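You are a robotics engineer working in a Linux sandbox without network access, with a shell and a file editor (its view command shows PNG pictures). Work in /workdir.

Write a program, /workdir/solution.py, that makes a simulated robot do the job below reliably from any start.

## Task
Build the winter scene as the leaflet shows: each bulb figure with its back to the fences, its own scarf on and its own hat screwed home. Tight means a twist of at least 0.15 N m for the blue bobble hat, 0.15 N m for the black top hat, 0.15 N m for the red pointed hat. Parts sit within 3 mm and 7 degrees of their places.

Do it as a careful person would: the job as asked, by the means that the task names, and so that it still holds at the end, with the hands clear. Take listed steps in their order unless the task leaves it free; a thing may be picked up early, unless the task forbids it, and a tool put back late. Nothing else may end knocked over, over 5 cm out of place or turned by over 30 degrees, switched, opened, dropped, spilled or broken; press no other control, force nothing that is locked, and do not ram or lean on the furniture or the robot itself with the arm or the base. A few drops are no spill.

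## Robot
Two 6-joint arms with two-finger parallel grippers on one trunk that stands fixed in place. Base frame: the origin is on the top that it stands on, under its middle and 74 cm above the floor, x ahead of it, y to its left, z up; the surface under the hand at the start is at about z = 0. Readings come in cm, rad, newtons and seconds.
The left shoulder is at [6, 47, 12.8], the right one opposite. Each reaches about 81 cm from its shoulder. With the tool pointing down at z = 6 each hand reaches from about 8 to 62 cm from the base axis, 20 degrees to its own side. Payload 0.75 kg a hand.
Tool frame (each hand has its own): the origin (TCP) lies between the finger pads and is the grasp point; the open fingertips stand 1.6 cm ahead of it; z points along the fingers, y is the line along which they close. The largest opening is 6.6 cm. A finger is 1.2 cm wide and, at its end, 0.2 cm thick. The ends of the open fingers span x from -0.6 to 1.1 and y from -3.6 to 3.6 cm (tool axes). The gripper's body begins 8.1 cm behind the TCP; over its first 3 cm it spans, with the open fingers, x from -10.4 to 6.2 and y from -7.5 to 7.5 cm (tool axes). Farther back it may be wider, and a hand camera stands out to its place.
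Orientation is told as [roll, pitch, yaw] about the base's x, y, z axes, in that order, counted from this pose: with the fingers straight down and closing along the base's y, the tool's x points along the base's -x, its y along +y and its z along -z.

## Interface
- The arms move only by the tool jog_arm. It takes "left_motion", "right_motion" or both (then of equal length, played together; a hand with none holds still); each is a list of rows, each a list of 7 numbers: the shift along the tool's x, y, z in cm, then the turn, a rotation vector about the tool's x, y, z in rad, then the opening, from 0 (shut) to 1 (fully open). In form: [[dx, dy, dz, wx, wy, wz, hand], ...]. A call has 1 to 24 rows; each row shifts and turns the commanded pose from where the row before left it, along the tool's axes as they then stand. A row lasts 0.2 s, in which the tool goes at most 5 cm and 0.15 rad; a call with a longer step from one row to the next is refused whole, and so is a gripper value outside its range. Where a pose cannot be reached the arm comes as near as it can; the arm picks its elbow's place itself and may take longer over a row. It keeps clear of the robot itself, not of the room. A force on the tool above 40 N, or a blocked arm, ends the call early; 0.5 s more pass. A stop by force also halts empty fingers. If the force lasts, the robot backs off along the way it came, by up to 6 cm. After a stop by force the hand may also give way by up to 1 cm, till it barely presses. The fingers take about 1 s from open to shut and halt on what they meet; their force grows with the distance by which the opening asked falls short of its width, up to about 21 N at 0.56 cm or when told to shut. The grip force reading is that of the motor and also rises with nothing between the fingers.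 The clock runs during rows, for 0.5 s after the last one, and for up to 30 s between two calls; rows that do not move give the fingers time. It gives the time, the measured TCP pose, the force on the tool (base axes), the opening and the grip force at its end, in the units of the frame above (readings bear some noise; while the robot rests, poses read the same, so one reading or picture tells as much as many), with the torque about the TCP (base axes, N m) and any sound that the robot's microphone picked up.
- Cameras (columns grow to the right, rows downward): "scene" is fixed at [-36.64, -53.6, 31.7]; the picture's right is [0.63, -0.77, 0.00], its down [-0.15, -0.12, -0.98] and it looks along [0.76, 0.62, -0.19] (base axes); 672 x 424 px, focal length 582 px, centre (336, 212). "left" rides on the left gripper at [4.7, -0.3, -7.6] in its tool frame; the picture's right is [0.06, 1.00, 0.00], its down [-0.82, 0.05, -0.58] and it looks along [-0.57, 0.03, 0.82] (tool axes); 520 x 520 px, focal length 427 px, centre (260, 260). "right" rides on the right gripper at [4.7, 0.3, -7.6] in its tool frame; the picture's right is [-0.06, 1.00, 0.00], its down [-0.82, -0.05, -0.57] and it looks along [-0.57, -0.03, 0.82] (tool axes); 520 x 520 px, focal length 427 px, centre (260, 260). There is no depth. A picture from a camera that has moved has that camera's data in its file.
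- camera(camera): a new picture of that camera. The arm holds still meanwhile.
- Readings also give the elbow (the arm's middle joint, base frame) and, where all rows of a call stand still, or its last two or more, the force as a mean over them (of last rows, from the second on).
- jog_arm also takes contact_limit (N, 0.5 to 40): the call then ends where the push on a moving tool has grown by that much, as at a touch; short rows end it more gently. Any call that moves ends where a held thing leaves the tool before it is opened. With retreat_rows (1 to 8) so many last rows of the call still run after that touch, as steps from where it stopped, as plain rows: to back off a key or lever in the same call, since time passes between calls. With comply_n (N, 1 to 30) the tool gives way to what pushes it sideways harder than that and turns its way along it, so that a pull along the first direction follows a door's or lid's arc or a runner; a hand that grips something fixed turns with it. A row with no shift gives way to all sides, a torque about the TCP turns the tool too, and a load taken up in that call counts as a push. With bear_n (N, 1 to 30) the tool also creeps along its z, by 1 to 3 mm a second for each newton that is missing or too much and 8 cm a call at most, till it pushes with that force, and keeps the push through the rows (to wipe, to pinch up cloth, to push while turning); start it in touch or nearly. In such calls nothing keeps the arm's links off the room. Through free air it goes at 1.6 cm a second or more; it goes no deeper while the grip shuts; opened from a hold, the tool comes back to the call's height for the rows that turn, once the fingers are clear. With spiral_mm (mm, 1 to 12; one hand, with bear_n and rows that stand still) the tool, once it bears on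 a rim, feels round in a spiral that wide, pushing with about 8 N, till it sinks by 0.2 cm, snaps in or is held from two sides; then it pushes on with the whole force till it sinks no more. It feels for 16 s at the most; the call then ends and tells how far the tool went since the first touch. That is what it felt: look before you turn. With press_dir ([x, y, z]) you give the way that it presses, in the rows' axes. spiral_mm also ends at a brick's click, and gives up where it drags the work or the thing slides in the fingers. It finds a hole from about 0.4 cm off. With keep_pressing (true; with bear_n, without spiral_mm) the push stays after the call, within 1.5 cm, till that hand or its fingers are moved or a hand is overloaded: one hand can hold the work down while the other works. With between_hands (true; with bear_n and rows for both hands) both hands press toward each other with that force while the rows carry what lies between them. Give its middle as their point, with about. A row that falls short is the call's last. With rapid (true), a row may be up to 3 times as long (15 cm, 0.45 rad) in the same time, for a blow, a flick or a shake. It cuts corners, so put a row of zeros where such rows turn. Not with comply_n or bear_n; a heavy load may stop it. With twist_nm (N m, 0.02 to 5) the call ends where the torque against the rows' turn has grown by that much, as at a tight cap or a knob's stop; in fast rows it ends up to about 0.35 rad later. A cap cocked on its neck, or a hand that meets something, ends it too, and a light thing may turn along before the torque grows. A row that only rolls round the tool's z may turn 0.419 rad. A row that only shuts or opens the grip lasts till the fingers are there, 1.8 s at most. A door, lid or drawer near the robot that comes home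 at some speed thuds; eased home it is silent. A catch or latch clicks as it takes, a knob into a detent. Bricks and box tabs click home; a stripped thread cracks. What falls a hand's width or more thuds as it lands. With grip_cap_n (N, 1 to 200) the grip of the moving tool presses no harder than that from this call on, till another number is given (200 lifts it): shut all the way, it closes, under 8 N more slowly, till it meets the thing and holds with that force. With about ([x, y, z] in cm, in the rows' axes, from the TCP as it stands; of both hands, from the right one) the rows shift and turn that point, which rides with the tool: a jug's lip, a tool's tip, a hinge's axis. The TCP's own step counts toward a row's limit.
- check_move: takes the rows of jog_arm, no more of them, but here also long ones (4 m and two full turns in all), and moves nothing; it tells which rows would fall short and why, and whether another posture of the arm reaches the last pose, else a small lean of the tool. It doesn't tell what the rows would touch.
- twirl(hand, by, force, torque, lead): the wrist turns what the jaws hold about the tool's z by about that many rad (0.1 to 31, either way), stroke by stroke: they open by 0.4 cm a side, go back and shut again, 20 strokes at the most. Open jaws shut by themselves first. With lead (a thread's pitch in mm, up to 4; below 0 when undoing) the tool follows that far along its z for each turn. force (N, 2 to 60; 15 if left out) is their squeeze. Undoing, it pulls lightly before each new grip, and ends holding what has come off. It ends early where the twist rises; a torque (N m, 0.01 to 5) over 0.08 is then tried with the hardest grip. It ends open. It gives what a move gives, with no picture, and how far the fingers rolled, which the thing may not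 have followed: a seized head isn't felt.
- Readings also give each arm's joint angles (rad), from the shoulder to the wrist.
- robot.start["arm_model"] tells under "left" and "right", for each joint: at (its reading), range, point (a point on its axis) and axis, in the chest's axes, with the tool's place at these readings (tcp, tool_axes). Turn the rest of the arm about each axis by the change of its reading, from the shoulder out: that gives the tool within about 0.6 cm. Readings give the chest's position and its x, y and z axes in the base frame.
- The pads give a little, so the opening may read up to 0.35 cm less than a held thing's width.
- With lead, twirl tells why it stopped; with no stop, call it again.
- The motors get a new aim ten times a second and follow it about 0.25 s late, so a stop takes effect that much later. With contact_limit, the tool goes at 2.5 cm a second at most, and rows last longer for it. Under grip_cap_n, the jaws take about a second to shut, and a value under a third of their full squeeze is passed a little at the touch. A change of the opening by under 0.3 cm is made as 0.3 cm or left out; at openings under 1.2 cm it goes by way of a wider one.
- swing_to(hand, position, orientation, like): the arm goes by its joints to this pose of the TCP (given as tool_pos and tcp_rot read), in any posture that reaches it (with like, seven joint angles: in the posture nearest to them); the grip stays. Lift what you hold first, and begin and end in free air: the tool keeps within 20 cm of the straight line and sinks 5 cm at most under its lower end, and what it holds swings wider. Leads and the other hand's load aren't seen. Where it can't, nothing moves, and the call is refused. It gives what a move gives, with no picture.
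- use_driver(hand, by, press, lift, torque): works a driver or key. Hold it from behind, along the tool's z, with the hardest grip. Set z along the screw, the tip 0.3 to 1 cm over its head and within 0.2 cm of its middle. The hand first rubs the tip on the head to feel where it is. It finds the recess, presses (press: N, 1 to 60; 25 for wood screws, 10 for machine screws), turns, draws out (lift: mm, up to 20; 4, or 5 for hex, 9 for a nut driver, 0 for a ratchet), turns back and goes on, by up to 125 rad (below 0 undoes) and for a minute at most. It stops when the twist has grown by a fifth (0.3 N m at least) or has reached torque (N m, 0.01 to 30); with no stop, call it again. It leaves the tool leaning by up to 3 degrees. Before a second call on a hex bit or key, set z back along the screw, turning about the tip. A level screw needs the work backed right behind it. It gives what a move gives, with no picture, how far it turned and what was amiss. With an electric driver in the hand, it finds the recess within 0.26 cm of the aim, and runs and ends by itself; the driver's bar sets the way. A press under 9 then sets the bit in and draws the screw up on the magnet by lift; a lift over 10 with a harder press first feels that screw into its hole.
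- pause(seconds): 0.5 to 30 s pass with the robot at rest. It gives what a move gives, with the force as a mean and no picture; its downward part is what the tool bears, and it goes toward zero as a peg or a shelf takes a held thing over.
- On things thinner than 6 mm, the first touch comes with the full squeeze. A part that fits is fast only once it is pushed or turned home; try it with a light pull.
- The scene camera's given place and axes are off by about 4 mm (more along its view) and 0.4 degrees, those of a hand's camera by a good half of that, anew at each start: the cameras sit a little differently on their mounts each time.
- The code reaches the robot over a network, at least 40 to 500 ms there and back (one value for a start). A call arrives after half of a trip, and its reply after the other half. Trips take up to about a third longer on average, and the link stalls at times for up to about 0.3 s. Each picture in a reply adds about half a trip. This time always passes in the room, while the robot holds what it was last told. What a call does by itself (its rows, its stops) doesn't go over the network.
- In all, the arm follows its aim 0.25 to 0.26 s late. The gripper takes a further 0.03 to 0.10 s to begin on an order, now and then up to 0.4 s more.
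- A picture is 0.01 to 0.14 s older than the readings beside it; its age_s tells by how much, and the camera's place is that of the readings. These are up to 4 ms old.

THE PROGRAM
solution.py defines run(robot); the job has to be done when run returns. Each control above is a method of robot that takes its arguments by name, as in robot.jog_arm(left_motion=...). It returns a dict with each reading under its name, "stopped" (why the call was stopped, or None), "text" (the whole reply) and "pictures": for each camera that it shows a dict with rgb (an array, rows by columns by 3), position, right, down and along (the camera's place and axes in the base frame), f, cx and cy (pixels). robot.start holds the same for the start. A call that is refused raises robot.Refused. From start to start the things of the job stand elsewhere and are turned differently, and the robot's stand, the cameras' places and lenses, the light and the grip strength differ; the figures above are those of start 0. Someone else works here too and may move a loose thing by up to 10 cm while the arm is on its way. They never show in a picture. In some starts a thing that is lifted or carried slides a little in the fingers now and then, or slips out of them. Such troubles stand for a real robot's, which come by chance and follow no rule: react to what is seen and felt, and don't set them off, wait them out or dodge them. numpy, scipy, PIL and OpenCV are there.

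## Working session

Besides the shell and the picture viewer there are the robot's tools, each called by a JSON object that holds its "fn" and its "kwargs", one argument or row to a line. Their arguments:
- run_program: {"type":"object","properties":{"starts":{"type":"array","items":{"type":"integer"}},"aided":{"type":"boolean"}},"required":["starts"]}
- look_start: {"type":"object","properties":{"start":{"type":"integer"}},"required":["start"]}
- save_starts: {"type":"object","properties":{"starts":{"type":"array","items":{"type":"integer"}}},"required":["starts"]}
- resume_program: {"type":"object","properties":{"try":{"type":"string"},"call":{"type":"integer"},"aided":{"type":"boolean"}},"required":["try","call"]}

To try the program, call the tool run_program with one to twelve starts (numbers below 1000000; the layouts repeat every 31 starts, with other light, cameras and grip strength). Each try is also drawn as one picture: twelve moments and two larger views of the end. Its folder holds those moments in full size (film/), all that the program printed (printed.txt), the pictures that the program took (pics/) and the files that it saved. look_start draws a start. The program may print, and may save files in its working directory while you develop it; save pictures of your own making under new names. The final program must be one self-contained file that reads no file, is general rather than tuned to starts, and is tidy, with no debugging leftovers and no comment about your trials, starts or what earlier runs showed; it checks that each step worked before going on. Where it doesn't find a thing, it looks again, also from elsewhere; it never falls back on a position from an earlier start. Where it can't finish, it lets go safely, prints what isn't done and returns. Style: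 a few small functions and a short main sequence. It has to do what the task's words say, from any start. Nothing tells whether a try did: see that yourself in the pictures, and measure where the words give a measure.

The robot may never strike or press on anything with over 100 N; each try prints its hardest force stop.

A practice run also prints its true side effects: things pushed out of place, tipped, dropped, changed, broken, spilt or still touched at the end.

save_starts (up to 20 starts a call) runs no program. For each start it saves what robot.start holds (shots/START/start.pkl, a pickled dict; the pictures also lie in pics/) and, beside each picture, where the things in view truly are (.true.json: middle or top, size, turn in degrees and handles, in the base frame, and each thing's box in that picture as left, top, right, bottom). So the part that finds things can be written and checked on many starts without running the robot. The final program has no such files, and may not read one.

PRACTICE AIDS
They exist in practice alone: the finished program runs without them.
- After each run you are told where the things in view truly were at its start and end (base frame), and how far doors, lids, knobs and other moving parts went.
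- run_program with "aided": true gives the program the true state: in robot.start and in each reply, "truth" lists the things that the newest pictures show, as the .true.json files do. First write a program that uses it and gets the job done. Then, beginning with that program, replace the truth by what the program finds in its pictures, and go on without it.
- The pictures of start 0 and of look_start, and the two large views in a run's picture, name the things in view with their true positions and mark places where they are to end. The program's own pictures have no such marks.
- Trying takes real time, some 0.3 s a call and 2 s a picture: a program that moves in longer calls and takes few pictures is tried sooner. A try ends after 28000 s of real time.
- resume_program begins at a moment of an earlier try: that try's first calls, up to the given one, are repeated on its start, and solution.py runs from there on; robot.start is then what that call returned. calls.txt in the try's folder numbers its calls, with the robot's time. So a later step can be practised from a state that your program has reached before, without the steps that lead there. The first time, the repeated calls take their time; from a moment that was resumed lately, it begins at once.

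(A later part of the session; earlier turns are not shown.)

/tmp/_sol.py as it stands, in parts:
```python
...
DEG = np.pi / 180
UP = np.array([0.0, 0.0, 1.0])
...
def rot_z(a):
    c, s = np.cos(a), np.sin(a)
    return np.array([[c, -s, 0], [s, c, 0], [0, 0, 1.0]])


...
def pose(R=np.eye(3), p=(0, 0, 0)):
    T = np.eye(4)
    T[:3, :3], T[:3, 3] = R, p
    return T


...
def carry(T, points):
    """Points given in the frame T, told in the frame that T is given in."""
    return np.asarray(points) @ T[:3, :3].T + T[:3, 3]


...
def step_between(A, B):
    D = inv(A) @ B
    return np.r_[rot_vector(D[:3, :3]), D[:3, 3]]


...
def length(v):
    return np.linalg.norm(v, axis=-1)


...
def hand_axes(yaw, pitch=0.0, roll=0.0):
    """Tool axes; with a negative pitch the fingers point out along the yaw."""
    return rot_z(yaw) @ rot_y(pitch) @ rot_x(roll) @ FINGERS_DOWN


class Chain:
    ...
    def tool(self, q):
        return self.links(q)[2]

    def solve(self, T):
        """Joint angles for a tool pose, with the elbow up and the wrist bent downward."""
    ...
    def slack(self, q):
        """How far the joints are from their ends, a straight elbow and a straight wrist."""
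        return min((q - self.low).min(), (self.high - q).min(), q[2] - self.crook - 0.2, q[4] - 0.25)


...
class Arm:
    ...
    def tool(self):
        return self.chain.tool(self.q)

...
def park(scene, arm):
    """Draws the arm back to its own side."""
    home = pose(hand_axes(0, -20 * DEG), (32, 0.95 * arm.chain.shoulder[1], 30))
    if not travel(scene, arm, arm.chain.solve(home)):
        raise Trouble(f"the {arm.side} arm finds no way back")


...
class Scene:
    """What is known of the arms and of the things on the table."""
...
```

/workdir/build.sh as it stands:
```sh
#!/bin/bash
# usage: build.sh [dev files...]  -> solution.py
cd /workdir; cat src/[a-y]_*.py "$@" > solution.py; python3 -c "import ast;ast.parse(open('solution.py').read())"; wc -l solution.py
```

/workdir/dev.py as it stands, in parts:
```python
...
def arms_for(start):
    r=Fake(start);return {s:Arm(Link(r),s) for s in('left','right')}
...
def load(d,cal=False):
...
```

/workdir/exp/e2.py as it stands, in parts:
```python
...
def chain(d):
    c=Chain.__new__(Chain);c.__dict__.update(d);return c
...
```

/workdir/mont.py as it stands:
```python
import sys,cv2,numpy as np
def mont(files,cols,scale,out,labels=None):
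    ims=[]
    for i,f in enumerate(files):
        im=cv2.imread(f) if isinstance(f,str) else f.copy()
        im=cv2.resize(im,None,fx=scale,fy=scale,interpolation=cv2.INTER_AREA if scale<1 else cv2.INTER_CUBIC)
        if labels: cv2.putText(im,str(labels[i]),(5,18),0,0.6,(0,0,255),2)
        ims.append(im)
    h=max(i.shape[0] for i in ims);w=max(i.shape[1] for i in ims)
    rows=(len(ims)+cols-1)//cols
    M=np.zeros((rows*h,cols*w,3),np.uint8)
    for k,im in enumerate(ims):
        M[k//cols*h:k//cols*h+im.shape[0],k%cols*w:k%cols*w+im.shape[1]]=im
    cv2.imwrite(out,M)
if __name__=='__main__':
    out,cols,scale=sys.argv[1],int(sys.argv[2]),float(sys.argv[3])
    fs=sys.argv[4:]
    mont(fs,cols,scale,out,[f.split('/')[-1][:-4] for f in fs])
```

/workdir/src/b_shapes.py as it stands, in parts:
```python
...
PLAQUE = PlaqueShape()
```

```bash
cd /workdir && cat runs/029_start3/out.txt | cut -c1-330 | grep -v "^    s" ; echo; grep -v "^    s" runs/029_start1/out.txt | cut -c1-330 | tail -22
```

```text
G [-0.27  0.16] -0.47226899792927995
penguin left 0.6 pitch 10 0.7s
 grip 2.48 d[-0.05 -0.07 -0.05] tilt 0.4 yaw -0.1
 views [(0, array([20., -8., 11.])), (1, array([  3., -22.,  11.])), (2, array([ 5.,  2., 17.]))] fit 246 0.62 d[-0.08 -0.07 -0.25] tilt 0.8 yaw 0.2 | base d[-0.06 -0.15 -0.01] tilt 0.0 yaw -0.1
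  truth err [ 0.21 -0.51  0.43] yaw 1.0 tilt 0 0.8
 home [  0.02  -1.82 -10.78] [-0.1 -0.5 14.8] 2.44
  truth [([14.8, 11.0, 6.5], -8.0, 0)] [([24.1, 12.6, 0.9], -7.0, 0)]
 goal [14.74 10.8   6.42] 2.8s
snowman left 0.17 pitch 0 0.2s
 grip 2.44 d[0.04 0.12 0.09] tilt 0.1 yaw -0.6
 views [(4, array([ 10., -19.,  12.])), (5, array([ -5., -22.,  11.])), (6, array([-4.,  0., 18.]))] fit 322 0.81 d[-0.18  0.18 -0.18] tilt 0.5 yaw -0.5 | base d[0.   0.14 0.  ] tilt 0.0 yaw -0.1
  truth err [0.91 0.04 0.45] yaw 0.3 tilt 0 0.7
 home [  1.48  -1.45 -10.68] [ 0.7  0.  11.4] 2.44
  truth [([23.7, 9.8, 6.5], -7.0, 0)] [([24.1, 12.6, 0.9], -7.0, 0)]
 goal [23.69  9.82  6.43] 2.1s
elf left 0.01 pitch 0 0.0s
 grip 2.48 d[-0.12  0.11  0.07] tilt 0.2 yaw 0.2
 views [(8, array([ 11., -20.,  12.])), (9, array([-15., -13.,  17.])), (10, array([-4.,  1., 18.]))] fit 276 0.66 d[-0.09  0.01 -0.35] tilt 1.3 yaw -0.5 | base d[0.02 0.03 0.01] tilt 0.0 yaw -0.1
  truth err [0.42 0.54 0.5 ] yaw 0.3 tilt 1 1.1
 home [  1.13  -0.66 -11.08] [ 0.5 -0.6  9.1] 2.44
  truth [([32.7, 8.7, 6.5], -8.0, 0)] [([24.1, 12.6, 0.9], -7.0, 0)]
 goal [32.64  8.72  6.45] 2.0s
yellow scarf right 1.84 pitch 30 1.3s
 grip 5.44 d[0.02 0.04 0.08] tilt 0.1 yaw 0.0
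 views [(12, array([-4., 17.,  7.])), (13, array([21.,  8.,  9.])), (14, array([-0.,  0., 11.]))] fit 86 0.46 d[-0.35  0.    0.39] tilt 2.2 yaw 0.2 | base d[ 0.04  0.13 -0.07] tilt 0.5 yaw -0.0
  truth err [-1.88 -0.42  2.74] yaw -0.5 tilt 1 1.4
  ring [ 0.48 -0.38  5.64] [ -5.6 -16.7  -4. ]
  ring [ -1.29   0.08 -14.25] [ 4.6 14.9  1.5]
  ring [ -1.19  -0.69 -27.42] [ 6.2 16.4  2.3]
 home [ -0.85  -0.66 -48.27] [3.5 7.2 0.2] 5.44
  truth [([14.9, 11.0, 7.4], -28.0, 2), ([31.0, -14.7, 2.0], 90.0, 0), ([31.0, -22.5, 2.0], 90.0, 0)] [([24.1, 12.6, 0.9], -7.0, 0)]
 goal [14.86 10.92  7.62] 4.5s
red scarf right 1.08 pitch 10 1.2s
 grip 5.64 d[ 0.06 -0.15  0.07] tilt 0.4 yaw -0.1
 views [(16, array([ 2., 18.,  7.])), (17, array([21.,  8.,  8.])), (18, array([ 0.,  3., 10.]))] fit 104 0.46 d[-0.09  0.08  0.33] tilt 2.2 yaw 0.0 | base d[ 0.09 -0.04 -0.  ] tilt 0.4 yaw 0.0
  truth err [-0.62 -0.66  1.13] yaw -0.5 tilt 1 3.3
  ring [-0.33 -0.13  0.24] [ 5.  18.4  3.3]
  ring [  0.16  -0.97 -10.54] [ 6.6 17.4  2.2]
  ring [ -0.2   -1.08 -25.13] [ 4.8 17.1  2.4]
 home [ -0.4   -1.21 -51.44] [ 4.8 15.7  1.5] 5.64
  truth [([14.9, 11.0, 7.4], -28.0, 2), ([23.7, 9.8, 7.4], 75.0, 2), ([31.0, -22.5, 2.0], 90.0, 0)] [([24.1, 12.6, 0.9], -7.0, 0)]
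 goal [23.79  9.82  7.69] 3.3s
purple scarf right 1.02 pitch 20 1.0s
 grip 5.64 d[ 0.11 -0.12  0.01] tilt 0.2 yaw 0.2
 views [(20, array([ 2., 17.,  7.])), (21, array([-15.,  12.,  15.])), (22, array([ 0.,  2., 11.]))] fit 103 0.47 d[-0.05  0.17  0.35] tilt 0.9 yaw -0.1 | base d[ 0.03  0.1  -0.05] tilt 0.4 yaw -0.1
  truth err [-0.57  2.47  2.5 ] yaw -1.5 tilt 1 1.3
  ring [-0.35 -0.96  0.99] [ 8.8 16.   2.4]
  ring [ -0.22  -1.31 -10.69] [ 9.3 16.   2.5]
  ring [ -0.27  -0.88 -24.98] [ 8.7 15.   0.9]
 home [ -0.67  -0.54 -47.37] [ 5.5 12.2  1.2] 5.6
  truth [([14.9, 11.0, 7.4], -28.0, 2), ([23.7, 9.8, 7.4], 75.0, 2), ([32.7, 8.5, 7.5], 73.0, 7)] [([24.1, 12.6, 0.9], -7.0, 0)]
 goal [32.7   8.77  7.66] 3.0s
bobble hat right 1.54 pitch 30 0.8s
 grip 3.44 d[-0.02 -0.01  0.11] tilt 0.5 yaw -0.2
 views [(24, array([-4., 17.,  7.])), (25, array([22.,  8.,  3.])), (26, array([ 0.,  0., 11.]))] fit 84 0.4 d[ 0.23 -0.16  0.19] tilt 3.2 yaw -0.2 | base d[-0.05 -0.06 -0.  ] tilt 0.2 yaw -0.0
  truth err [-0.05 -0.83  0.16] yaw -2.2 tilt 0 3.7
 home [  0.11  -1.33 -13.37] [ 4.6 14.2  4.7] 3.44
  truth [([14.8, 11.1, 13.2], -145.0, 3)] [([24.1, 12.6, 0.9], -7.0, 0)]
['chest axes: [[1.0, 0.0, 0.0], [0.0, 1.0, 0.0], [0.0, 0.0, 1.0]]', 'fingers rolled: 1.99', 'strokes: 2', 'stopped: the grip shut on nothing'] the grip shut on nothing 2.44 [  1.08 -11.46 -25.44] d[ 0.11 -1.15 -2.54] tilt 25.8 yaw -52.7
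  truth [([18.9, 16.4, 3.4], 60.0, 127)] [([24.1, 12.6, 0.9], -7.0, 0)]
   [([14.9, 11.0, 6.5], -8.0, 2), ([23.7, 9.8, 6.5], -8.0, 0), ([32.7, 8.7, 6.5], -7.0, 0)]
['chest axes: [[1.0, 0.0, 0.0], [0.0, 1.0, 0.0], [0.0, 0.0, 1.0]]', 'fingers rolled: 0.0', 'strokes: 0', 'stopped: the grip shut on nothing'] the grip shut on nothing 0.0 [  0.4  -12.62 -26.42] d[ 0.04 -1.26 -2.64] tilt 35.1 yaw -75.7
  truth [([18.9, 16.4, 3.4], 60.0, 127)] [([24.1, 12.6, 0.9], -7.0, 0)]
   [([14.6, 10.2, 6.6], -7.0, 9), ([23.7, 9.8, 6.5], -8.0, 0), ([32.7, 8.7, 6.5], -7.0, 0)]
['chest axes: [[1.0, 0.0, 0.0], [0.0, 1.0, 0.0], [0.0, 0.0, 1.0]]', 'fingers rolled: 0.0', 'strokes: 0', 'stopped: the jaws are shut, and hold nothing'] the jaws are shut, and hold nothing 0.0 [  0.53 -12.59 -26.62] d[ 0.05 -1.26 -2.66] tilt 35.1 yaw -75.7
  truth [([18.9, 16.4, 3.4], 60.0, 127)] [([24.1, 12.6, 0.9], -7.0, 0)]
   [([14.6, 10.2, 6.6], -7.0, 9), ([23.7, 9.8, 6.5], -8.0, 0), ([32.7, 8.7, 6.5], -7.0, 0)]
['chest axes: [[1.0, 0.0, 0.0], [0.0, 1.0, 0.0], [0.0, 0.0, 1.0]]', 'fingers rolled: 0.0', 'strokes: 0', 'stopped: the jaws are shut, and hold nothing'] the jaws are shut, and hold nothing 0.0 [  0.73 -12.67 -26.82] d[ 0.07 -1.27 -2.68] tilt 35.1 yaw -75.7
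  truth [([18.9, 16.4, 3.4], 60.0, 127)] [([24.1, 12.6, 0.9], -7.0, 0)]
   [([14.6, 10.2, 6.6], -7.0, 9), ([23.7, 9.8, 6.5], -8.0, 0), ([32.7, 8.7, 6.5], -7.0, 0)]
['chest axes: [[1.0, 0.0, 0.0], [0.0, 1.0, 0.0], [0.0, 0.0, 1.0]]', 'fingers rolled: 0.0', 'strokes: 0', 'stopped: the jaws are shut, and hold nothing'] the jaws are shut, and hold nothing 0.0 [  0.75 -12.45 -27.11] d[ 0.07 -1.24 -2.71] tilt 35.1 yaw -75.7
  truth [([18.9, 16.4, 3.4], 60.0, 127)] [([24.1, 12.6, 0.9], -7.0, 0)]
   [([14.6, 10.2, 6.6], -7.0, 9), ([23.7, 9.8, 6.5], -8.0, 0), ([32.7, 8.7, 6.5], -7.0, 0)]
  truth [([18.9, 16.4, 3.4], 60.0, 127), ([40.1, -29.9, 2.5], 3.0, 0), ([48.3, -14.0, 2.2], 66.0, 111)] [([24.1, 12.6, 0.9], -7.0, 0)]
 goal [14.88 10.91 12.89] 3.9s
top hat right 1.14 pitch 20 0.7s
 grip 3.32 d[-0.02  0.04  0.03] tilt 0.3 yaw -0.2
 views [(34, array([-4., 17.,  7.])), (35, array([22.,  8.,  4.])), (36, array([-1.,  2., 10.]))] fit 98 0.54 d[ 0.39 -0.3  -0.19] tilt 1.7 yaw -0.1 | base d[-0.05 -0.03  0.01] tilt 0.0 yaw -0.0
  truth err [ 0.56 -1.27  0.25] yaw -5.8 tilt 1 0.7
 home [  0.15  -0.39 -14.65] [ 6.9 14.9  3.4] 3.32
  truth [([23.7, 9.9, 12.5], 158.0, 1)] [([24.1, 12.6, 0.9], -7.0, 0)]
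['chest axes: [[1.0, 0.0, 0.0], [0.0, 1.0, 0.0], [0.0, 0.0, 1.0]]', 'fingers rolled: 0.559', 'strokes: 4', 'stopped: the arm has no room for the strokes'] the arm has no room for the strokes 3.4 [-25.88  -2.61 -12.28] d[-2.59 -0.26 -1.23] tilt 16.4 yaw -49.8
  truth [([26.8, 9.5, 12.7], 135.0, 17)] [([24.0, 12.6, 0.9], -7.0, 0)]
   [([14.7, 11.0, 6.5], -7.0, 0), ([25.0, 9.7, 7.0], -7.0, 17), ([32.7, 8.7, 6.5], -7.0, 0)]
['chest axes: [[1.0, 0.0, 0.0], [0.0, 1.0, 0.0], [0.0, 0.0, 1.0]]', 'fingers rolled: 0.0', 'strokes: 0', 'stopped: the grip shut on nothing'] the grip shut on nothing 0.0 [-31.    -3.87 -14.16] d[-3.1  -0.39 -1.42] tilt 16.5 yaw -50.8
  truth [([28.6, 11.0, 11.9], 125.0, 27)] [([24.0, 12.6, 0.9], -7.0, 0)]
   [([14.7, 11.0, 6.5], -7.0, 0), ([25.9, 10.4, 6.6], -12.0, 27), ([32.7, 8.7, 6.5], -7.0, 0)]
['chest axes: [[1.0, 0.0, 0.0], [0.0, 1.0, 0.0], [0.0, 0.0, 1.0]]', 'fingers rolled: 0.0', 'strokes: 0', 'stopped: the jaws are shut, and hold nothing'] the jaws are shut, and hold nothing 0.0 [-30.96  -3.96 -14.16] d[-3.1  -0.4  -1.42] tilt 16.5 yaw -50.8
  truth [([28.6, 11.0, 11.9], 125.0, 27)] [([24.0, 12.6, 0.9], -7.0, 0)]
   [([14.7, 11.0, 6.5], -7.0, 0), ([25.9, 10.4, 6.6], -12.0, 27), ([32.7, 8.7, 6.5], -7.0, 0)]
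['chest axes: [[1.0, 0.0, 0.0], [0.0, 1.0, 0.0], [0.0, 0.0, 1.0]]', 'fingers rolled: 0.0', 'strokes: 0', 'stopped: the jaws are shut, and hold nothing'] the jaws are shut, and hold nothing 0.0 [-30.86  -3.96 -14.15] d[-3.09 -0.4  -1.42] tilt 16.4 yaw -50.8
  truth [([28.6, 11.0, 11.9], 125.0, 27)] [([24.0, 12.6, 0.9], -7.0, 0)]
   [([14.7, 11.0, 6.5], -7.0, 0), ([25.9, 10.4, 6.6], -12.0, 27), ([32.7, 8.7, 6.5], -7.0, 0)]
['chest axes: [[1.0, 0.0, 0.0], [0.0, 1.0, 0.0], [0.0, 0.0, 1.0]]', 'fingers rolled: 0.0', 'strokes: 0', 'stopped: the jaws are shut, and hold nothing'] the jaws are shut, and hold nothing 0.0 [-30.81  -4.05 -14.15] d[-3.08 -0.4  -1.42] tilt 16.4 yaw -50.8
  truth [([28.6, 11.0, 11.9], 125.0, 27)] [([24.0, 12.6, 0.9], -7.0, 0)]
   [([14.7, 11.0, 6.5], -7.0, 0), ([25.9, 10.4, 6.6], -12.0, 27), ([32.7, 8.7, 6.5], -7.0, 0)]
  truth [([18.9, 16.4, 3.4], 60.0, 127), ([29.9, 10.7, 11.4], 125.0, 34), ([48.3, -14.0, 2.2], 66.0, 111)] [([24.0, 12.6, 0.9], -7.0, 0)]
 goal [23.74  9.83 12.41] 3.1s
first fence no plan
second fence left 0.75 pitch 10 0.1s
 grip 0.72 d[0.13 0.06 0.14] tilt 0.2 yaw 0.7
 views [(44, array([ -5., -22.,  20.])), (45, array([ 13., -14.,  25.])), (46, array([-3.,  0., 13.]))] fit 303 0.53 d[ 0.18 -0.24 -0.14] tilt 0.4 yaw -0.7 | base d[-0.01 -0.04 -0.  ] tilt 0.0 yaw 0.3
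  truth err [-0.4   0.11  1.21] yaw 0.6 tilt 0 0.2
  SPIRAL 17.7s None ['the left tool went since the first touch: [-0.02, 0.02, -0.09]', 'chest position: [0.0, -0.0, 12.79]', 'chest axes: [[1.0, 0.0, 0.0001], [0.0, 1.0, 0.0001], [-0.0001, -0.0001, 1.0]]'] [  0.02   1.25 -11.15] d[ 0.    0.13 -1.12] tilt 0.8 yaw -0.1
  truth [([29.0, 44.0, 4.0], -92.0, 0), ([29.3, 16.9, 3.9], 173.0, 0)] [([24.0, 12.6, 0.9], -7.0, 0)]
 home [ -0.     1.5  -11.24] [-3.7  4.8 16. ] 0.72
  truth [([29.0, 44.0, 4.0], -92.0, 0), ([29.3, 16.9, 3.9], 173.0, 0)] [([24.0, 12.6, 0.9], -7.0, 0)]
 goal [29.31 16.99  3.9 ] 3.4s
first tree left 0.73 pitch 20 1.6s
 grip 3.84 d[0.07 0.02 0.11] tilt 0.1 yaw 0.3
 views [(49, array([  1., -19.,  26.])), (50, array([ 19., -17.,  20.])), (51, array([-1., -1., 12.]))] fit 157 0.71 d[ 0.11  0.21 -0.25] tilt 0.8 yaw -0.1 | base d[-0.01 -0.06 -0.  ] tilt 0.0 yaw -0.0
  truth err [-0.15 -1.11 -0.59] yaw 0.7 tilt 0 0.6
 home [ -0.34   0.72 -11.57] [-1.1  2.2 14.4] 3.84
  truth [([12.2, 18.2, 5.6], 71.0, 0), ([32.9, 27.2, 5.7], -120.0, 0)] [([24.0, 12.6, 0.9], -7.0, 0)]
 goal [12.1  18.01  5.59] 4.3s
second tree left 0.23 pitch 10 1.1s
 grip 3.84 d[-0.11  0.04  0.08] tilt 0.2 yaw -0.4
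 views [(53, array([-19.,  -8.,  25.])), (54, array([ 11., -19.,  11.])), (55, array([ 5.,  2., 10.]))] fit 111 0.48 d[ 0.06  0.16 -0.26] tilt 0.7 yaw -0.1 | base d[-0.01  0.1  -0.01] tilt 0.0 yaw -0.1
  truth err [ 0.05 -0.24  0.44] yaw -0.9 tilt 1 0.8
  SPIRAL 17.1s None ['the left tool went since the first touch: [-0.01, -0.04, -0.05]', 'chest position: [0.0, -0.0, 12.79]', 'chest axes: [[1.0, 0.0, 0.0002], [0.0, 1.0, 0.0001], [-0.0002, -0.0001, 1.0]]'] [ 1.25  1.11 -0.53] d[ 0.13  0.11 -0.05] tilt 0.5 yaw -0.7
  truth [([12.2, 18.2, 5.6], 71.0, 0), ([36.9, 15.2, 6.7], 54.0, 0)] [([24.0, 12.6, 0.9], -7.0, 0)]
 views [(57, array([-17.,  -9.,  26.])), (58, array([ 11., -19.,  11.])), (59, array([ 5.,  2., 10.]))] fit 87 0.49 d[-0.02 -0.08  0.08] tilt 2.7 yaw 0.2 | base d[-0.01  0.01 -0.  ] tilt 0.0 yaw 0.0
  truth err [2.5  0.27 1.03] yaw -1.5 tilt 1 3.0
  SPIRAL 17.3s None ['the left tool went since the first touch: [0.12, -0.04, -0.05]', 'chest position: [0.0, -0.0, 12.79]', 'chest axes: [[1.0, 0.0, 0.0001], [0.0, 1.0, 0.0001], [-0.0001, -0.0001, 1.0]]'] [ 1.79 -0.63  0.81] d[ 0.18 -0.06  0.08] tilt 0.3 yaw -0.6
  truth [([12.2, 18.2, 5.6], 71.0, 0), ([36.9, 15.2, 6.7], 54.0, 1)] [([24.0, 12.6, 0.9], -7.0, 0)]
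 views [(61, array([ 12., -20.,  10.])), (62, array([-19., -16.,  20.])), (63, array([ 5.,  2., 11.]))] fit 113 0.54 d[-0.06  0.22 -0.12] tilt 0.6 yaw 0.1 | base d[-0.03 -0.08  0.  ] tilt 0.0 yaw 0.3
  truth err [-0.32  0.31  0.5 ] yaw -2.1 tilt 1 0.6
  SPIRAL 16.9s None ['the left tool went since the first touch: [0.02, -0.06, -0.01]', 'chest position: [0.0, -0.0, 12.79]', 'chest axes: [[1.0, 0.0, 0.0002], [0.0, 1.0, 0.0001], [-0.0002, -0.0001, 1.0]]'] [1.33 1.14 0.43] d[0.13 0.11 0.04] tilt 0.0 yaw -0.1
  truth [([12.2, 18.2, 5.6], 71.0, 0), ([36.9, 15.2, 6.7], 55.0, 1)] [([24.0, 12.6, 0.9], -7.0, 0)]
 views [(65, array([-19., -16.,  20.])), (66, array([ 12., -20.,  11.])), (67, array([ 5.,  2., 11.]))] fit 105 0.51 d[ 0.03 -0.05 -0.02] tilt 0.2 yaw 0.1 | base d[ 0.03 -0.03  0.  ] tilt 0.0 yaw -0.2
  truth err [-1.09  0.79  0.62] yaw -2.0 tilt 1 0.9
  SPIRAL 16.9s None ['the left tool went since the first touch: [0.02, -0.03, -0.01]', 'chest position: [0.0, -0.0, 12.79]', 'chest axes: [[1.0, 0.0, 0.0002], [0.0, 1.0, 0.0001], [-0.0002, -0.0001, 1.0]]'] [1.35 0.49 0.64] d[0.14 0.05 0.06] tilt 0.5 yaw -0.2
  truth [([12.2, 18.2, 5.6], 71.0, 0), ([37.0, 15.1, 6.7], 55.0, 1)] [([24.1, 12.6, 0.9], -8.0, 0)]
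 home [ 2.5  -2.3   0.32] [-2.5  0.6 20.1] 3.8
  truth [([12.2, 18.2, 5.6], 71.0, 0), ([32.6, 13.7, 4.4], 84.0, 65)] [([24.1, 12.6, 0.9], -8.0, 0)]
 goal [36.91 14.99  5.6 ] 11.9s

  truth [([24.8, 5.0, 6.5], 169.0, 0)] [([24.3, 2.2, 0.9], 169.0, 0)]
 goal [24.85  4.92  6.45] 2.3s
elf left 0.61 pitch 10 0.6s
 grip 2.46 d[0.06 0.06 0.04] tilt 0.3 yaw 0.2
 views [(8, array([ -3., -20.,  17.])), (9, array([ 18., -14.,  11.])), (10, array([ 6.,  2., 18.]))] fit 275 0.68 d[ 0.03  0.04 -0.18] tilt 1.0 yaw 5.5 | base d[ 0.02 -0.05 -0.  ] tilt 0.0 yaw -0.0
  truth err [-0.35  0.3  -0.17] yaw -0.8 tilt 1 1.2
 home [ -0.81   0.63 -11.08] [ 0.9 -2.6 13.3] 2.41
  truth [([16.0, 6.7, 6.5], 170.0, 0)] [([24.3, 2.2, 0.9], 169.0, 0)]
 goal [16.    6.67  6.45] 2.8s
yellow scarf right 0.75 pitch 10 0.8s
 grip 5.4 d[-0.07  0.01  0.07] tilt 0.0 yaw -0.8
 views [(12, array([-3., 17.,  7.])), (13, array([15., 12.,  2.])), (14, array([ 0.,  4., 11.]))] fit 111 0.48 d[-0.01  0.06  0.16] tilt 0.5 yaw 0.2 | base d[ 0.06 -0.08 -0.07] tilt 0.3 yaw -0.0
  truth err [-1.57  2.1   0.62] yaw -0.7 tilt 1 1.2
  ring [ 0.08 -0.37 -0.67] [ 7.8 12.6  0.7]
  ring [  0.23   0.57 -10.84] [ 6.8 12.   0.3]
  ring [  0.37   0.09 -24.23] [ 7.  13.5  0.9]
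 home [  0.52   0.9  -47.43] [5.2 9.8 1.3] 5.4
  truth [([33.6, 3.3, 7.4], -92.0, 2), ([31.6, -20.3, 2.0], 90.0, 0), ([31.6, -28.1, 2.0], 90.0, 0)] [([24.3, 2.2, 0.9], 169.0, 0)]
 goal [33.68  3.29  7.65] 2.9s
red scarf right 0.84 pitch 0 2.0s
 grip 5.42 d[-0.01  0.11 -0.05] tilt 0.4 yaw 0.0
JOG left 40 {} from [ 0.59  1.    0.53  0.9   2.16 -1.96] at [ 0.24 -0.68  1.2   0.76  1.94  0.26] | ["left joints allow a turn about the tool's z of: [3.316, -2.793]", 'chest position: [-0.01, 0.01, 12.81]', 'chest axes: [[1.0, 0.0, 0.0], [0.0, 1.0, 0.0], [0.0, 0.0, 1.0]]']
```

View /workdir/runs/029_start3/film.png

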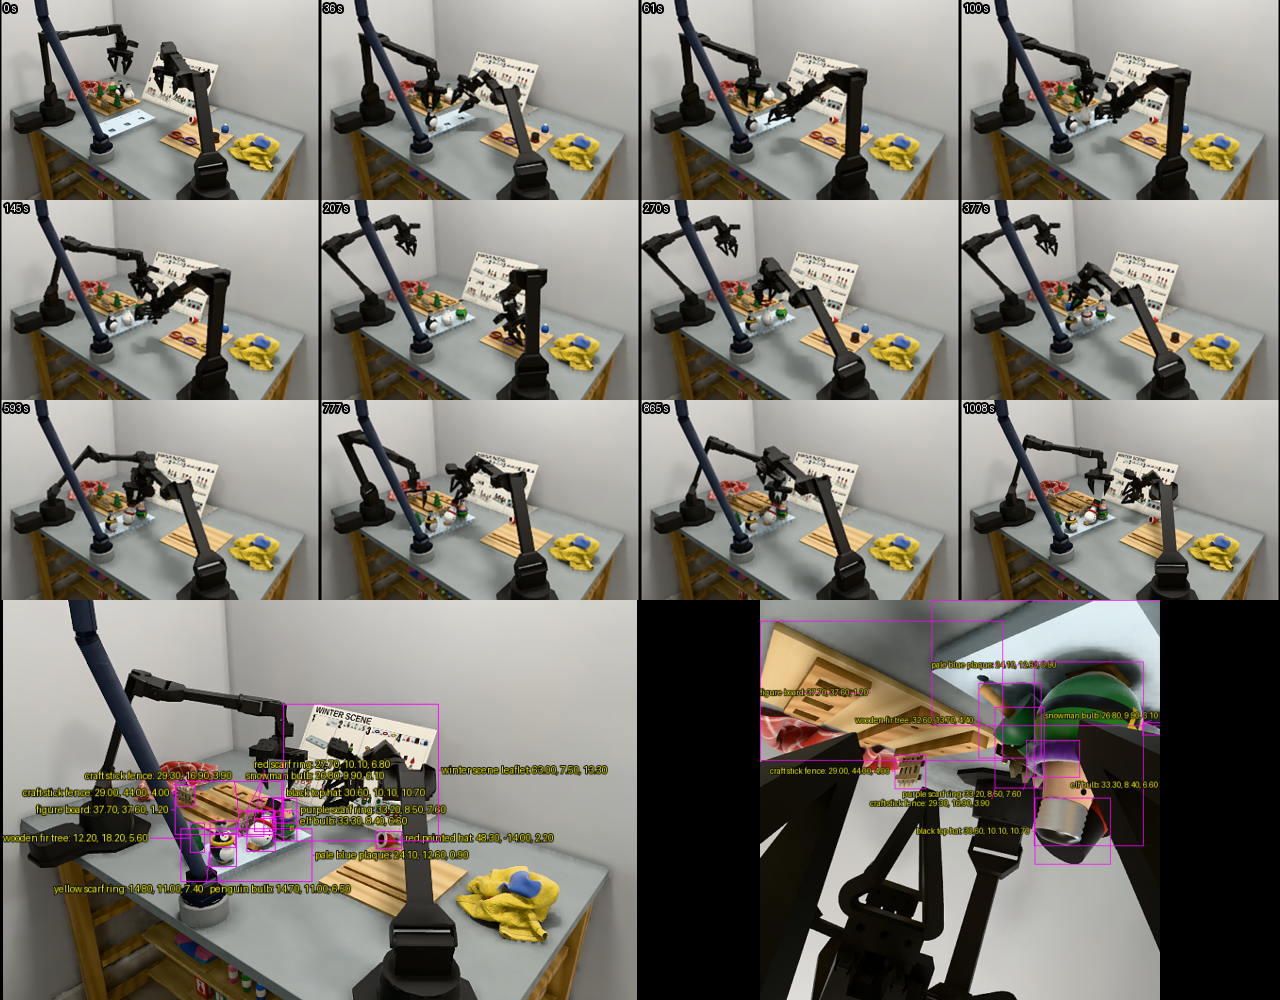

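```bash
cd /workdir && tail -3 runs/029_start1/calls.txt | cut -c1-900; cat > _c.py <<'E'
from dev import *
st=pickle.load(open('shots/0/start.pkl','rb'));A=arms_for(st)
print(np.array(st['arm_model']['left']['range'])/DEG)
for n in range(31):
    f=glob.glob(f'shots/{n}/pics/*scene.true.json')+glob.glob(f'shots/{n}/pics/*.true.json')
    T=None
    for g in f:
        j=json.load(open(g));j=j if isinstance(j,list) else j.get('things',j)
        for t in j:
            if 'plaque' in t['name']:T=t
    P=pose(rot_z(T['yaw']*DEG),[*T['centre'][:2],0]);out=[]
    for p in PLAQUE.POCKETS:
        w=carry(P,[*p,13.1]);r=[]
        for a in A.values():
            d=w-a.chain.shoulder;r.append('%.0f/%.0f'%(length(d[:2]),abs(np.arctan2(d[1],d[0]))/DEG))
        s=max(a.chain.slack(a.chain.solve(pose(hand_axes(np.arctan2(*(w-a.chain.shoulder)[1::-1])),w))) for a in A.values())
        out.append(' '.join(r)+' %5.2f'%s+('!' if s<.06 else ' '))
    print(n,T['centre'][:2],T['yaw'],' | '.join(out))
E
python3 _c.py
```

```text
133 255.6 s camera
134 262.3 s jog_arm
135 263.4 s jog_arm
[[-175.  175.]
 [-104.   70.]
 [   0.    0.]
 [   2.  178.]
 [-175.  175.]
 [-105.  126.]
 [-175.  175.]]
0 [26.8, 6.3] -8.0 44/75 53/77  0.03! | 48/65 54/68  0.20  | 53/57 57/59  0.34 
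1 [24.3, 2.2] 169.0 52/58 57/61  0.33  | 46/66 55/70  0.19  | 42/76 55/79  0.01!
2 [23.7, -2.2] 13.0 55/80 41/77 -0.00! | 55/71 46/66  0.18  | 57/61 52/58  0.32 
3 [24.1, 12.6] -7.0 37/76 59/81  0.00! | 41/64 60/73  0.21  | 47/55 62/64  0.37 
4 [33.1, 5.4] -156.0 49/46 68/60  0.53  | 47/56 61/65  0.35  | 46/67 54/71  0.16 
5 [31.0, 2.9] -172.0 52/50 63/58  0.46  | 48/59 58/65  0.30  | 45/70 54/73  0.12 
6 [33.9, -2.6] 18.0 59/70 44/63  0.24  | 60/61 51/55  0.37  | 62/53 58/50 -0.20!
7 [37.6, 7.6] -94.0 42/46 70/65  0.54  | 49/54 62/62  0.40  | 56/60 54/58  0.32 
8 [28.6, 4.7] 20.0 50/73 48/72  0.08  | 51/62 54/64  0.25  | 53/53 61/58  0.42 
9 [25.9, 8.1] 19.0 46/75 51/76  0.03! | 46/63 56/68  0.23  | 49/53 63/62  0.41 
10 [29.2, 8.3] -22.0 40/70 58/76  0.11  | 47/62 57/67  0.26  | 54/56 58/58  0.36 
11 [28.5, 12.5] -22.0 36/69 62/78  0.14  | 43/60 61/69  0.29  | 50/54 61/61  0.40 
12 [34.6, 8.1] -164.0 50/43 70/59  0.59  | 46/52 64/64  0.42  | 43/64 59/71  0.22 
13 [32.7, 6.9] 0.0 46/68 54/71  0.16  | 51/58 58/62  0.32  | 56/50 62/55  0.20 
14 [25.5, 17.2] -179.0 39/43 73/67  0.58  | 33/54 70/74  0.39  | 29/69 68/81  0.13 
15 [33.9, 8.9] -7.0 44/65 57/71  0.20  | 49/56 60/63  0.36  | 56/49 64/55  0.23 
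16 [29.6, -3.6] -147.0 53/56 59/60  0.36  | 53/65 51/64  0.21  | 55/75 43/70  0.11 
17 [26.6, 10.1] -39.0 35/70 62/79  0.11  | 43/64 58/71  0.21  | 52/60 56/62  0.29 
18 [27.1, 7.2] 85.0 54/65 51/63  0.24  | 47/59 59/66  0.30  | 40/52 68/69  0.44 
19 [25.8, 12.3] -95.0 31/55 71/75  0.37  | 38/64 62/74  0.22  | 46/69 53/72  0.12 
20 [25.8, 11.2] 27.0 44/73 53/76  0.06  | 44/61 60/69  0.27  | 45/50 66/64  0.47 
21 [26.7, 11.1] 164.0 47/50 66/63  0.47  | 40/57 64/71  0.34  | 33/67 65/79  0.16 
22 [26.6, 6.9] -36.0 39/72 58/78  0.07  | 46/66 55/70  0.19  | 54/61 53/60  0.28 
23 [33.8, -1.6] -72.0 47/61 58/67  0.26  | 56/63 51/61  0.28  | 64/64 46/52  0.42 
24 [28.3, 4.7] -168.0 49/51 64/62  0.45  | 45/61 59/68  0.27  | 43/73 54/76  0.07 
25 [32.0, 8.0] 163.0 53/48 65/57  0.50  | 45/54 64/65  0.40  | 38/62 63/73  0.26 
26 [25.9, 8.0] 135.0 52/57 58/61  0.34  | 43/59 61/69  0.30  | 34/63 65/76  0.23 
27 [37.6, 7.4] -88.0 42/47 69/66  0.51  | 49/54 61/62  0.39  | 57/59 54/57  0.34 
28 [28.9, 0.1] -171.0 53/54 60/59  0.40  | 50/63 55/66  0.24  | 48/73 50/74  0.05!
29 [34.1, 9.8] -21.0 41/63 60/72  0.24  | 48/56 61/63  0.36  | 56/50 62/55  0.20 
30 [30.1, 9.3] -15.0 41/69 58/75  0.13  | 47/60 58/66  0.29  | 53/53 60/58  0.41 
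```

```bash
cd /workdir && cut -c1-250 exp/r1.py | head -50; grep -l check_move exp/*.py runs/*/solution.py; python3 - <<'E'
import pickle
s=pickle.load(open('/workdir/shots/0/start.pkl','rb'));print(s['text'][:1500]);print(s.keys())
E
```

```text
from dev import *
def inhand(run,name,sh,z):
    A,log,c=load(run);V=[];raw=[]
    if run=='12':
        B,_,_=load('11',True)
        for s in A:A[s].table_colour=B[s].table_colour
    for l in log:
        if l['tag'] in(name,name+' under') and abs(other(A,l).width-6.6)>.5:
            v=view_of(A,l);o=other(A,l);v.pose=inv(o.tool)@v.pose;w=o.width;v.robot=[];V.append(v)
    oth=hand_pieces(np.eye(4),w);best=None
    for yaw in((0,22,45,67) if sh in(PENGUIN,SNOWMAN,ELF) else (0,90) if sh is FENCE else (0,)):
        G=pose(FINGERS_DOWN@rot_z(yaw*DEG),(.25,0,z))
        P=np.array([G]);M=[(v,v.unexplained([])) for v in V]
        for s in(1,.7,.5,.3):P,_=climb(sh,P,M,s*np.array([.06,.06,.05,.4,.4,.4]),80,100)
        f=fit_outline(sh,P[0],V,doubt(.3,1),oth,(12,9,7,5,4,3,2,2))
        if best is None or f.count>best.count:best=f
    print(name,best.count,round(best.support,2),best.pose[:3,3],'sd',np.sqrt(np.diag(np.linalg.inv(best.information+doubt(1,1))))*[57,57,57,10,10,10])
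    return V,best.pose,oth
def resid(sh,V,T,oth,dz=.4):
    R=[]
    for v in V:
        P,N,pa=sh.outline(carry(inv(T),v.eye));W=carry(T,P);O=N@T[:3,:3].T
        ok=~(hidden(v.eye,W+.12*O,[(sh,T)])|hidden(v.eye,W,oth,.1))
        off,sc,lk,fd=v.find_edges(W[ok],O[ok],pa[ok],5);R.append(np.c_[P[ok],N[ok],off/sc][fd])
    R=np.concatenate(R);out=[]
    for z in np.arange(0,12,dz):
        m=(abs(R[:,2]-z)<dz/2)&(abs(R[:,5])<.8)
        if m.sum()>5:out.append('%.1f:%+.2f'%(z,np.median(R[m,6])))
    print(' '.join(out));m=R[:,5]>.8;print('up',np.median(R[m,6]) if m.any() else None,'down',np.median(R[R[:,5]<-.8,6]))
if __name__=='__main__':
  ims=[];un=[]
  for name,sh,z in(('penguin',PENGUIN,10.6),('snowman',SNOWMAN,10.6),('elf',ELF,10.6),('tree',TREE,7.4),('fence',FENCE,5.6)):
    V,T,oth=inhand('11',name,sh,z);resid(sh,V,T,oth)
    for v in(V[0],V[2]):ims.append(draw(v,[(sh,T)])[::-1,::-1][130:,65:455])
    if z>10:
        prof=np.array([[0,1.4],[1.41,1.75]]+[[3*np.cos(a),4.4+3*np.sin(a)] for a in np.linspace(-60,30,20)*DEG]+[[2.2,6.5],[1.85,7.15],[1.5,8],[1.28,9],[1.25,9.45],[1.27,11]])
        zs=np.arange(10,1.5,-.025);an=np.arange(-180,180,.6)*DEG;r=np.interp(zs,prof[:,1],prof[:,0])
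        P=np.stack([r[:,None]*np.sin(an),-r[:,None]*np.cos(an),zs[:,None]+0*an],-1);W=carry(T,P)
        f=np.array([(unit(v.eye-W)*unit((P*[1,1,0])@T[:3,:3].T)).sum(-1) for v in V[:5]])
        I=np.array([sample(v.image,v.pixels(W),0) for v in V[:5]]);im=np.take_along_axis(I,f.argmax(0)[None,...,None],0)[0][...,::-1].astype(np.uint8).copy()
        for zz in range(2,10):im[int((10-zz)*40),::6]=(255,0,255);cv2.putText(im,str(zz),(0,int((10-zz)*40)),0,.4,(0,0,255))
        for a in range(0,600,50):im[::6,a]=(255,0,255)
        un.append(im)
  mont(ims,5,1,'v/a.png');cv2.imwrite('v/b.png',np.hstack(un))
exp/t3.py
runs/013_start13/solution.py
time_s: 0.0
left_tool_pos: [36.52, 26.08, 25.59]
left_tcp_rot: [0.012, 0.017, 0.001]
left_force: [-1.1, -0.2, 0.3]
left_ft_torque: [-0.03, -0.02, -0.03]
left_grip_width: 6.6
left_grip_force: 0.1
left_joint angles: [0.602, 0.056, 0.0, 1.41, 0.0, 1.698, 0.6]
left_elbow: [12.29, 42.7, 42.41]
right_tool_pos: [34.73, -5.29, 23.62]
right_tcp_rot: [-0.019, 0.014, 0.01]
right_force: [-1.5, -2.8, -1.4]
right_ft_torque: [0.08, -0.02, -0.04]
right_grip_width: 6.6
right_grip_force: 0.0
right_joint angles: [0.967, 0.66, 0.0, 0.545, 0.002, 1.96, 0.956]
right_elbow: [19.11, -27.99, 32.9]
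chest position: [-0.02, 0.01, 12.79]
chest axes: [[1.0, 0.0004, 0.0], [-0.0004, 1.0, 0.0], [0.0, 0.0, 1.0]]
dict_keys(['stopped', 'text', 'time_s', 'left_tool_pos', 'left_tcp_rot', 'left_force', 'left_ft_torque', 'left_grip_width', 'left_grip_force', 'left_joint angles', 'left_elbow', 'right_tool_pos', 'right_tcp_rot', 'right_force', 'right_ft_torque', 'right_grip_width', 'right_grip_force', 'right_joint angles', 'right_elbow', 'chest position', 'chest axes', 'pictures', 'arm_model'])
```

```bash
cd /workdir && cat > exp/t5.py <<'E'
def run(robot):
    import sys
    sys.stdout=open('out.txt','w',buffering=1);np.set_printoptions(precision=2,suppress=True,linewidth=170)
    sc=Scene(robot);L,R=sc.arms;park(sc,R)
    def chk(a,T):
        s=step_between(a.aim,T);r=robot.check_move(**{a.side+'_motion':[[*map(float,s[3:]),*map(float,s[:3]),1]]})
        return r['text']
    first=1
    for rad in(30,40,50,55):
        for w in(74,77,80,84,90):
            for yaw in(0,-80):
                p=L.chain.shoulder*[1,1,0]+rot_z(-w*DEG)@[rad,0,0]+13*UP
                t=chk(L,pose(hand_axes(yaw*DEG),p));print(rad,w,yaw,p,t.replace('\n',' | ')[:330])
    for q in([.24,-.68,1.2,.76,1.94,.26],[.24,-.8,1.2,.76,1.94,.26],[.24,-.9,1.5,.76,2.1,.26]):
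        print(q,chk(L,L.chain.tool(np.array(q))).replace('\n',' | ')[:400])
E
./build.sh exp/t5.py
```

```text
1372 solution.py
```

{"fn": "run_program", "kwargs": {
  "starts": [1]
}}

```text
start 1: the program ran to its end; ended at 9 s after 44 calls; force stops 0; side effects: none; picture: runs/030_start1/film.png
truly, at the start (base frame, cm): pale blue plaque middle [24.3, 2.2, 0.9], turned 169.0 degrees; penguin bulb middle [45.2, 33.8, 6.6], turned -91.0 degrees; yellow scarf ring middle [31.5, -35.9, 2.0], turned 90.0 degrees; snowman bulb middle [45.1, 26.3, 6.6], turned -1.0 degrees; red scarf ring middle [31.6, -20.3, 2.0], turned 90.0 degrees; elf bulb middle [50.8, 44.2, 6.6], turned 68.0 degrees; purple scarf ring middle [31.6, -28.1, 2.0], turned 90.0 degrees; wooden fir tree middle [38.2, 34.9, 5.7], turned -143.0 degrees; craft stick fence middle [29.4, 40.1, 4.0], turned -91.0 degrees; wooden fir tree middle [36.0, 26.0, 5.7], turned 89.0 degrees; craft stick fence middle [29.1, 28.1, 4.0], turned -91.0 degrees; blue bobble hat middle [45.9, -27.9, 3.1], turned 4.0 degrees; black top hat middle [46.5, -36.0, 2.5], turned 86.0 degrees; red pointed hat middle [46.5, -14.9, 1.7], turned -51.0 degrees; hat board middle [37.6, -28.1, 0.8], turned -90.0 degrees; figure board middle [38.2, 33.9, 1.2], turned -91.0 degrees
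truly, at the end (base frame, cm): pale blue plaque middle [24.3, 2.2, 0.9], turned 169.0 degrees; penguin bulb middle [45.2, 33.8, 6.6], turned -91.0 degrees; yellow scarf ring middle [31.5, -35.9, 2.0], turned 90.0 degrees; snowman bulb middle [45.1, 26.3, 6.6], turned -1.0 degrees; red scarf ring middle [31.6, -20.3, 2.0], turned 90.0 degrees; elf bulb middle [50.8, 44.2, 6.6], turned 68.0 degrees; purple scarf ring middle [31.6, -28.1, 2.0], turned 90.0 degrees; wooden fir tree middle [38.2, 34.9, 5.7], turned -143.0 degrees; craft stick fence middle [29.4, 40.1, 4.0], turned -91.0 degrees; wooden fir tree middle [36.0, 26.0, 5.7], turned 89.0 degrees; craft stick fence middle [29.1, 28.1, 4.0], turned -91.0 degrees; blue bobble hat middle [45.9, -27.9, 3.1], turned 4.0 degrees; black top hat middle [46.5, -36.0, 2.5], turned 86.0 degrees; red pointed hat middle [46.5, -14.9, 1.7], turned -51.0 degrees; yellow t-shirt middle [43.2, -51.9, 3.1], its own corners (two of the hem, then the upper outer ends) [[44.3, -55.1, 0.9], [45.0, -52.5, 0.1], [51.8, -46.1, 0.1], [33.2, -54.6, 0.2]], the middle of its top edge [41.5, -47.5, 0.2], 21% lying open; figure board middle [38.2, 33.9, 1.2], turned -91.0 degrees
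```

```bash
cd /workdir && cut -c1-300 runs/030_start1/out.txt
```

```text
30 74 0 [14.26 18.17 13.  ] every row is in reach
30 74 -80 [14.26 18.17 13.  ] every row is in reach
30 77 0 [12.74 17.78 13.  ] every row is in reach
30 77 -80 [12.74 17.78 13.  ] every row is in reach
30 80 0 [11.2  17.47 13.  ] left hand would fall short: row 1 (row 1: the arm would meet the robot's body; short by 2.1 cm and 0.0 rad; no clear posture reaches the last pose from here; it does with the tool turned by [-0.192, 0.192, 0.0] rad about the base axes)
30 80 -80 [11.2  17.47 13.  ] left hand would fall short: row 1 (row 1: the arm would meet the robot's body; short by 2.1 cm and 0.122 rad; no clear posture reaches the last pose from here; it does with the tool turned by [-0.052, 0.262, 0.0] rad about the base axes)
30 84 0 [ 9.13 17.17 13.  ] left hand would fall short: row 1 (row 1: the arm would meet the robot's body; short by 4.4 cm and 0.0 rad; no clear posture reaches the last pose from here; it does with the tool turned by [-0.192, 0.192, 0.0] rad about the base axes)
30 84 -80 [ 9.13 17.17 13.  ] left hand would fall short: row 1 (row 1: the arm would meet the robot's body; short by 4.5 cm and 0.244 rad; no clear posture reaches the last pose from here; it does with the tool turned by [-0.052, 0.262, 0.0] rad about the base axes)
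30 90 0 [ 5.99 17.01 13.  ] left hand would fall short: row 1 (row 1: the arm would meet the robot's body; short by 7.9 cm and 0.0 rad; no clear posture reaches the last pose from here; it does with the tool turned by [-0.367, 0.367, -0.017] rad about the base axes)
30 90 -80 [ 5.99 17.01 13.  ] left hand would fall short: row 1 (row 1: the arm would meet the robot's body; short by 7.9 cm and 0.384 rad; no clear posture reaches the last pose from here; it does with the tool turned by [-0.087, 0.524, -0.017] rad about the base axes)
40 74 0 [17.02  8.56 13.  ] every row is in reach
40 74 -80 [17.02  8.56 13.  ] every row is in reach
40 77 0 [14.99  8.04 13.  ] every row is in reach
40 77 -80 [14.99  8.04 13.  ] every row is in reach
40 80 0 [12.94  7.62 13.  ] left hand would fall short: row 1 (row 1: the arm would meet the robot's body; short by 2.5 cm and 0.0 rad; no clear posture reaches the last pose from here; it does with the tool turned by [-0.192, 0.192, 0.0] rad about the base axes)
40 80 -80 [12.94  7.62 13.  ] left hand would fall short: row 1 (row 1: the arm would meet the robot's body; short by 2.5 cm and 0.157 rad; no clear posture reaches the last pose from here; it does with the tool turned by [-0.052, 0.262, 0.0] rad about the base axes)
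40 84 0 [10.17  7.23 13.  ] left hand would fall short: row 1 (row 1: the arm would meet the robot's body; short by 5.4 cm and 0.0 rad; no clear posture reaches the last pose from here; it does with the tool turned by [-0.367, 0.367, -0.017] rad about the base axes)
40 84 -80 [10.17  7.23 13.  ] left hand would fall short: row 1 (row 1: the arm would meet the robot's body; short by 5.4 cm and 0.297 rad; no clear posture reaches the last pose from here; it does with the tool turned by [-0.052, 0.262, 0.0] rad about the base axes)
40 90 0 [ 5.99  7.01 13.  ] left hand would fall short: row 1 (row 1: the arm would meet the robot's body; short by 9.6 cm and 0.0 rad; no clear posture reaches the last pose from here; it does with the tool turned by [0.0, 0.524, -0.017] rad about the base axes)
40 90 -80 [ 5.99  7.01 13.  ] left hand would fall short: row 1 (row 1: the arm would meet the robot's body; short by 9.7 cm and 0.471 rad; no clear posture reaches the last pose from here; it does with the tool turned by [-0.087, 0.524, -0.017] rad about the base axes)
50 74 0 [19.77 -1.05 13.  ] every row is in reach
50 74 -80 [19.77 -1.05 13.  ] every row is in reach
50 77 0 [17.24 -1.71 13.  ] left hand would fall short: row 1 (row 1: the arm would meet the robot's body; short by 0.4 cm and 0.0 rad; no clear posture reaches the last pose from here; it does with the tool turned by [-0.262, 0.0, 0.0] rad about the base axes)
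50 77 -80 [17.24 -1.71 13.  ] left hand would fall short: row 1 (row 1: the arm would meet the robot's body; short by 0.4 cm and 0.017 rad; no clear posture reaches the last pose from here; it does with the tool turned by [-0.052, 0.262, 0.0] rad about the base axes)
50 80 0 [14.67 -2.23 13.  ] left hand would fall short: row 1 (row 1: the arm would meet the robot's body; short by 3.5 cm and 0.0 rad; no clear posture reaches the last pose from here; it does with the tool turned by [-0.192, 0.192, 0.0] rad about the base axes)
50 80 -80 [14.67 -2.23 13.  ] left hand would fall short: row 1 (row 1: the arm would meet the robot's body; short by 3.4 cm and 0.192 rad; no clear posture reaches the last pose from here; it does with the tool turned by [-0.052, 0.262, 0.0] rad about the base axes)
50 84 0 [11.22 -2.72 13.  ] left hand would fall short: row 1 (row 1: the arm would meet the robot's body; short by 7.3 cm and 0.0 rad; no clear posture reaches the last pose from here; it does with the tool turned by [-0.367, 0.367, -0.017] rad about the base axes)
50 84 -80 [11.22 -2.72 13.  ] left hand would fall short: row 1 (row 1: the arm would meet the robot's body; short by 7.1 cm and 0.367 rad; no clear posture reaches the last pose from here; it does with the tool turned by [-0.087, 0.524, -0.017] rad about the base axes)
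50 90 0 [ 5.99 -2.99 13.  ] left hand would fall short: row 1 (row 1: the arm would meet the robot's body; short by 12.4 cm and 0.0 rad; no clear posture reaches the last pose from here)
50 90 -80 [ 5.99 -2.99 13.  ] left hand would fall short: row 1 (row 1: the arm would meet the robot's body; short by 12.5 cm and 0.541 rad; no clear posture reaches the last pose from here)
55 74 0 [21.15 -5.86 13.  ] every row is in reach
55 74 -80 [21.15 -5.86 13.  ] every row is in reach
55 77 0 [18.36 -6.58 13.  ] left hand would fall short: row 1 (row 1: the arm would meet the robot's body; short by 0.4 cm and 0.0 rad; no clear posture reaches the last pose from here; it does with the tool turned by [-0.262, 0.0, 0.0] rad about the base axes)
55 77 -80 [18.36 -6.58 13.  ] left hand would fall short: row 1 (row 1: the arm would meet the robot's body; short by 0.4 cm and 0.017 rad; no clear posture reaches the last pose from here; it does with the tool turned by [-0.262, -0.052, 0.0] rad about the base axes)
55 80 0 [15.54 -7.15 13.  ] left hand would fall short: row 1 (row 1: the arm would meet the robot's body; short by 4.0 cm and 0.0 rad; no clear posture reaches the last pose from here; it does with the tool turned by [-0.192, 0.192, 0.0] rad about the base axes)
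55 80 -80 [15.54 -7.15 13.  ] left hand would fall short: row 1 (row 1: the arm would meet the robot's body; short by 4.1 cm and 0.209 rad; no clear posture reaches the last pose from here; it does with the tool turned by [-0.209, 0.157, 0.0] rad about the base axes)
55 84 0 [11.74 -7.69 13.  ] left hand would fall short: row 1 (row 1: the arm would meet the robot's body; short by 8.4 cm and 0.0 rad; no clear posture reaches the last pose from here; it does with the tool turned by [-0.367, 0.367, -0.017] rad about the base axes)
55 84 -80 [11.74 -7.69 13.  ] left hand would fall short: row 1 (row 1: the arm would meet the robot's body; short by 8.4 cm and 0.384 rad; no clear posture reaches the last pose from here; it does with the tool turned by [-0.436, 0.297, -0.017] rad about the base axes)
55 90 0 [ 5.99 -7.99 13.  ] left hand would fall short: row 1 (row 1: the arm would meet the robot's body; short by 14.2 cm and 0.0 rad; no clear posture reaches the last pose from here)
55 90 -80 [ 5.99 -7.99 13.  ] left hand would fall short: row 1 (row 1: the arm would meet the robot's body; short by 14.2 cm and 0.576 rad; no clear posture reaches the last pose from here)
[0.24, -0.68, 1.2, 0.76, 1.94, 0.26] left hand would fall short: row 1 (row 1: the arm can't take that pose from this posture; short by 1.1 cm and 0.017 rad; no clear posture reaches the last pose from here; it does with the tool turned by [0.157, 0.175, -0.14] rad about the base axes)
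[0.24, -0.8, 1.2, 0.76, 1.94, 0.26] left hand would fall short: row 1 (row 1: the arm would meet the robot's body; short by 13.2 cm and 0.314 rad; another posture of the arm reaches the last pose)
[0.24, -0.9, 1.5, 0.76, 2.1, 0.26] left hand would fall short: row 1 (row 1: the arm would meet the robot's body; short by 6.8 cm and 0.14 rad; another posture of the arm reaches the last pose)
```

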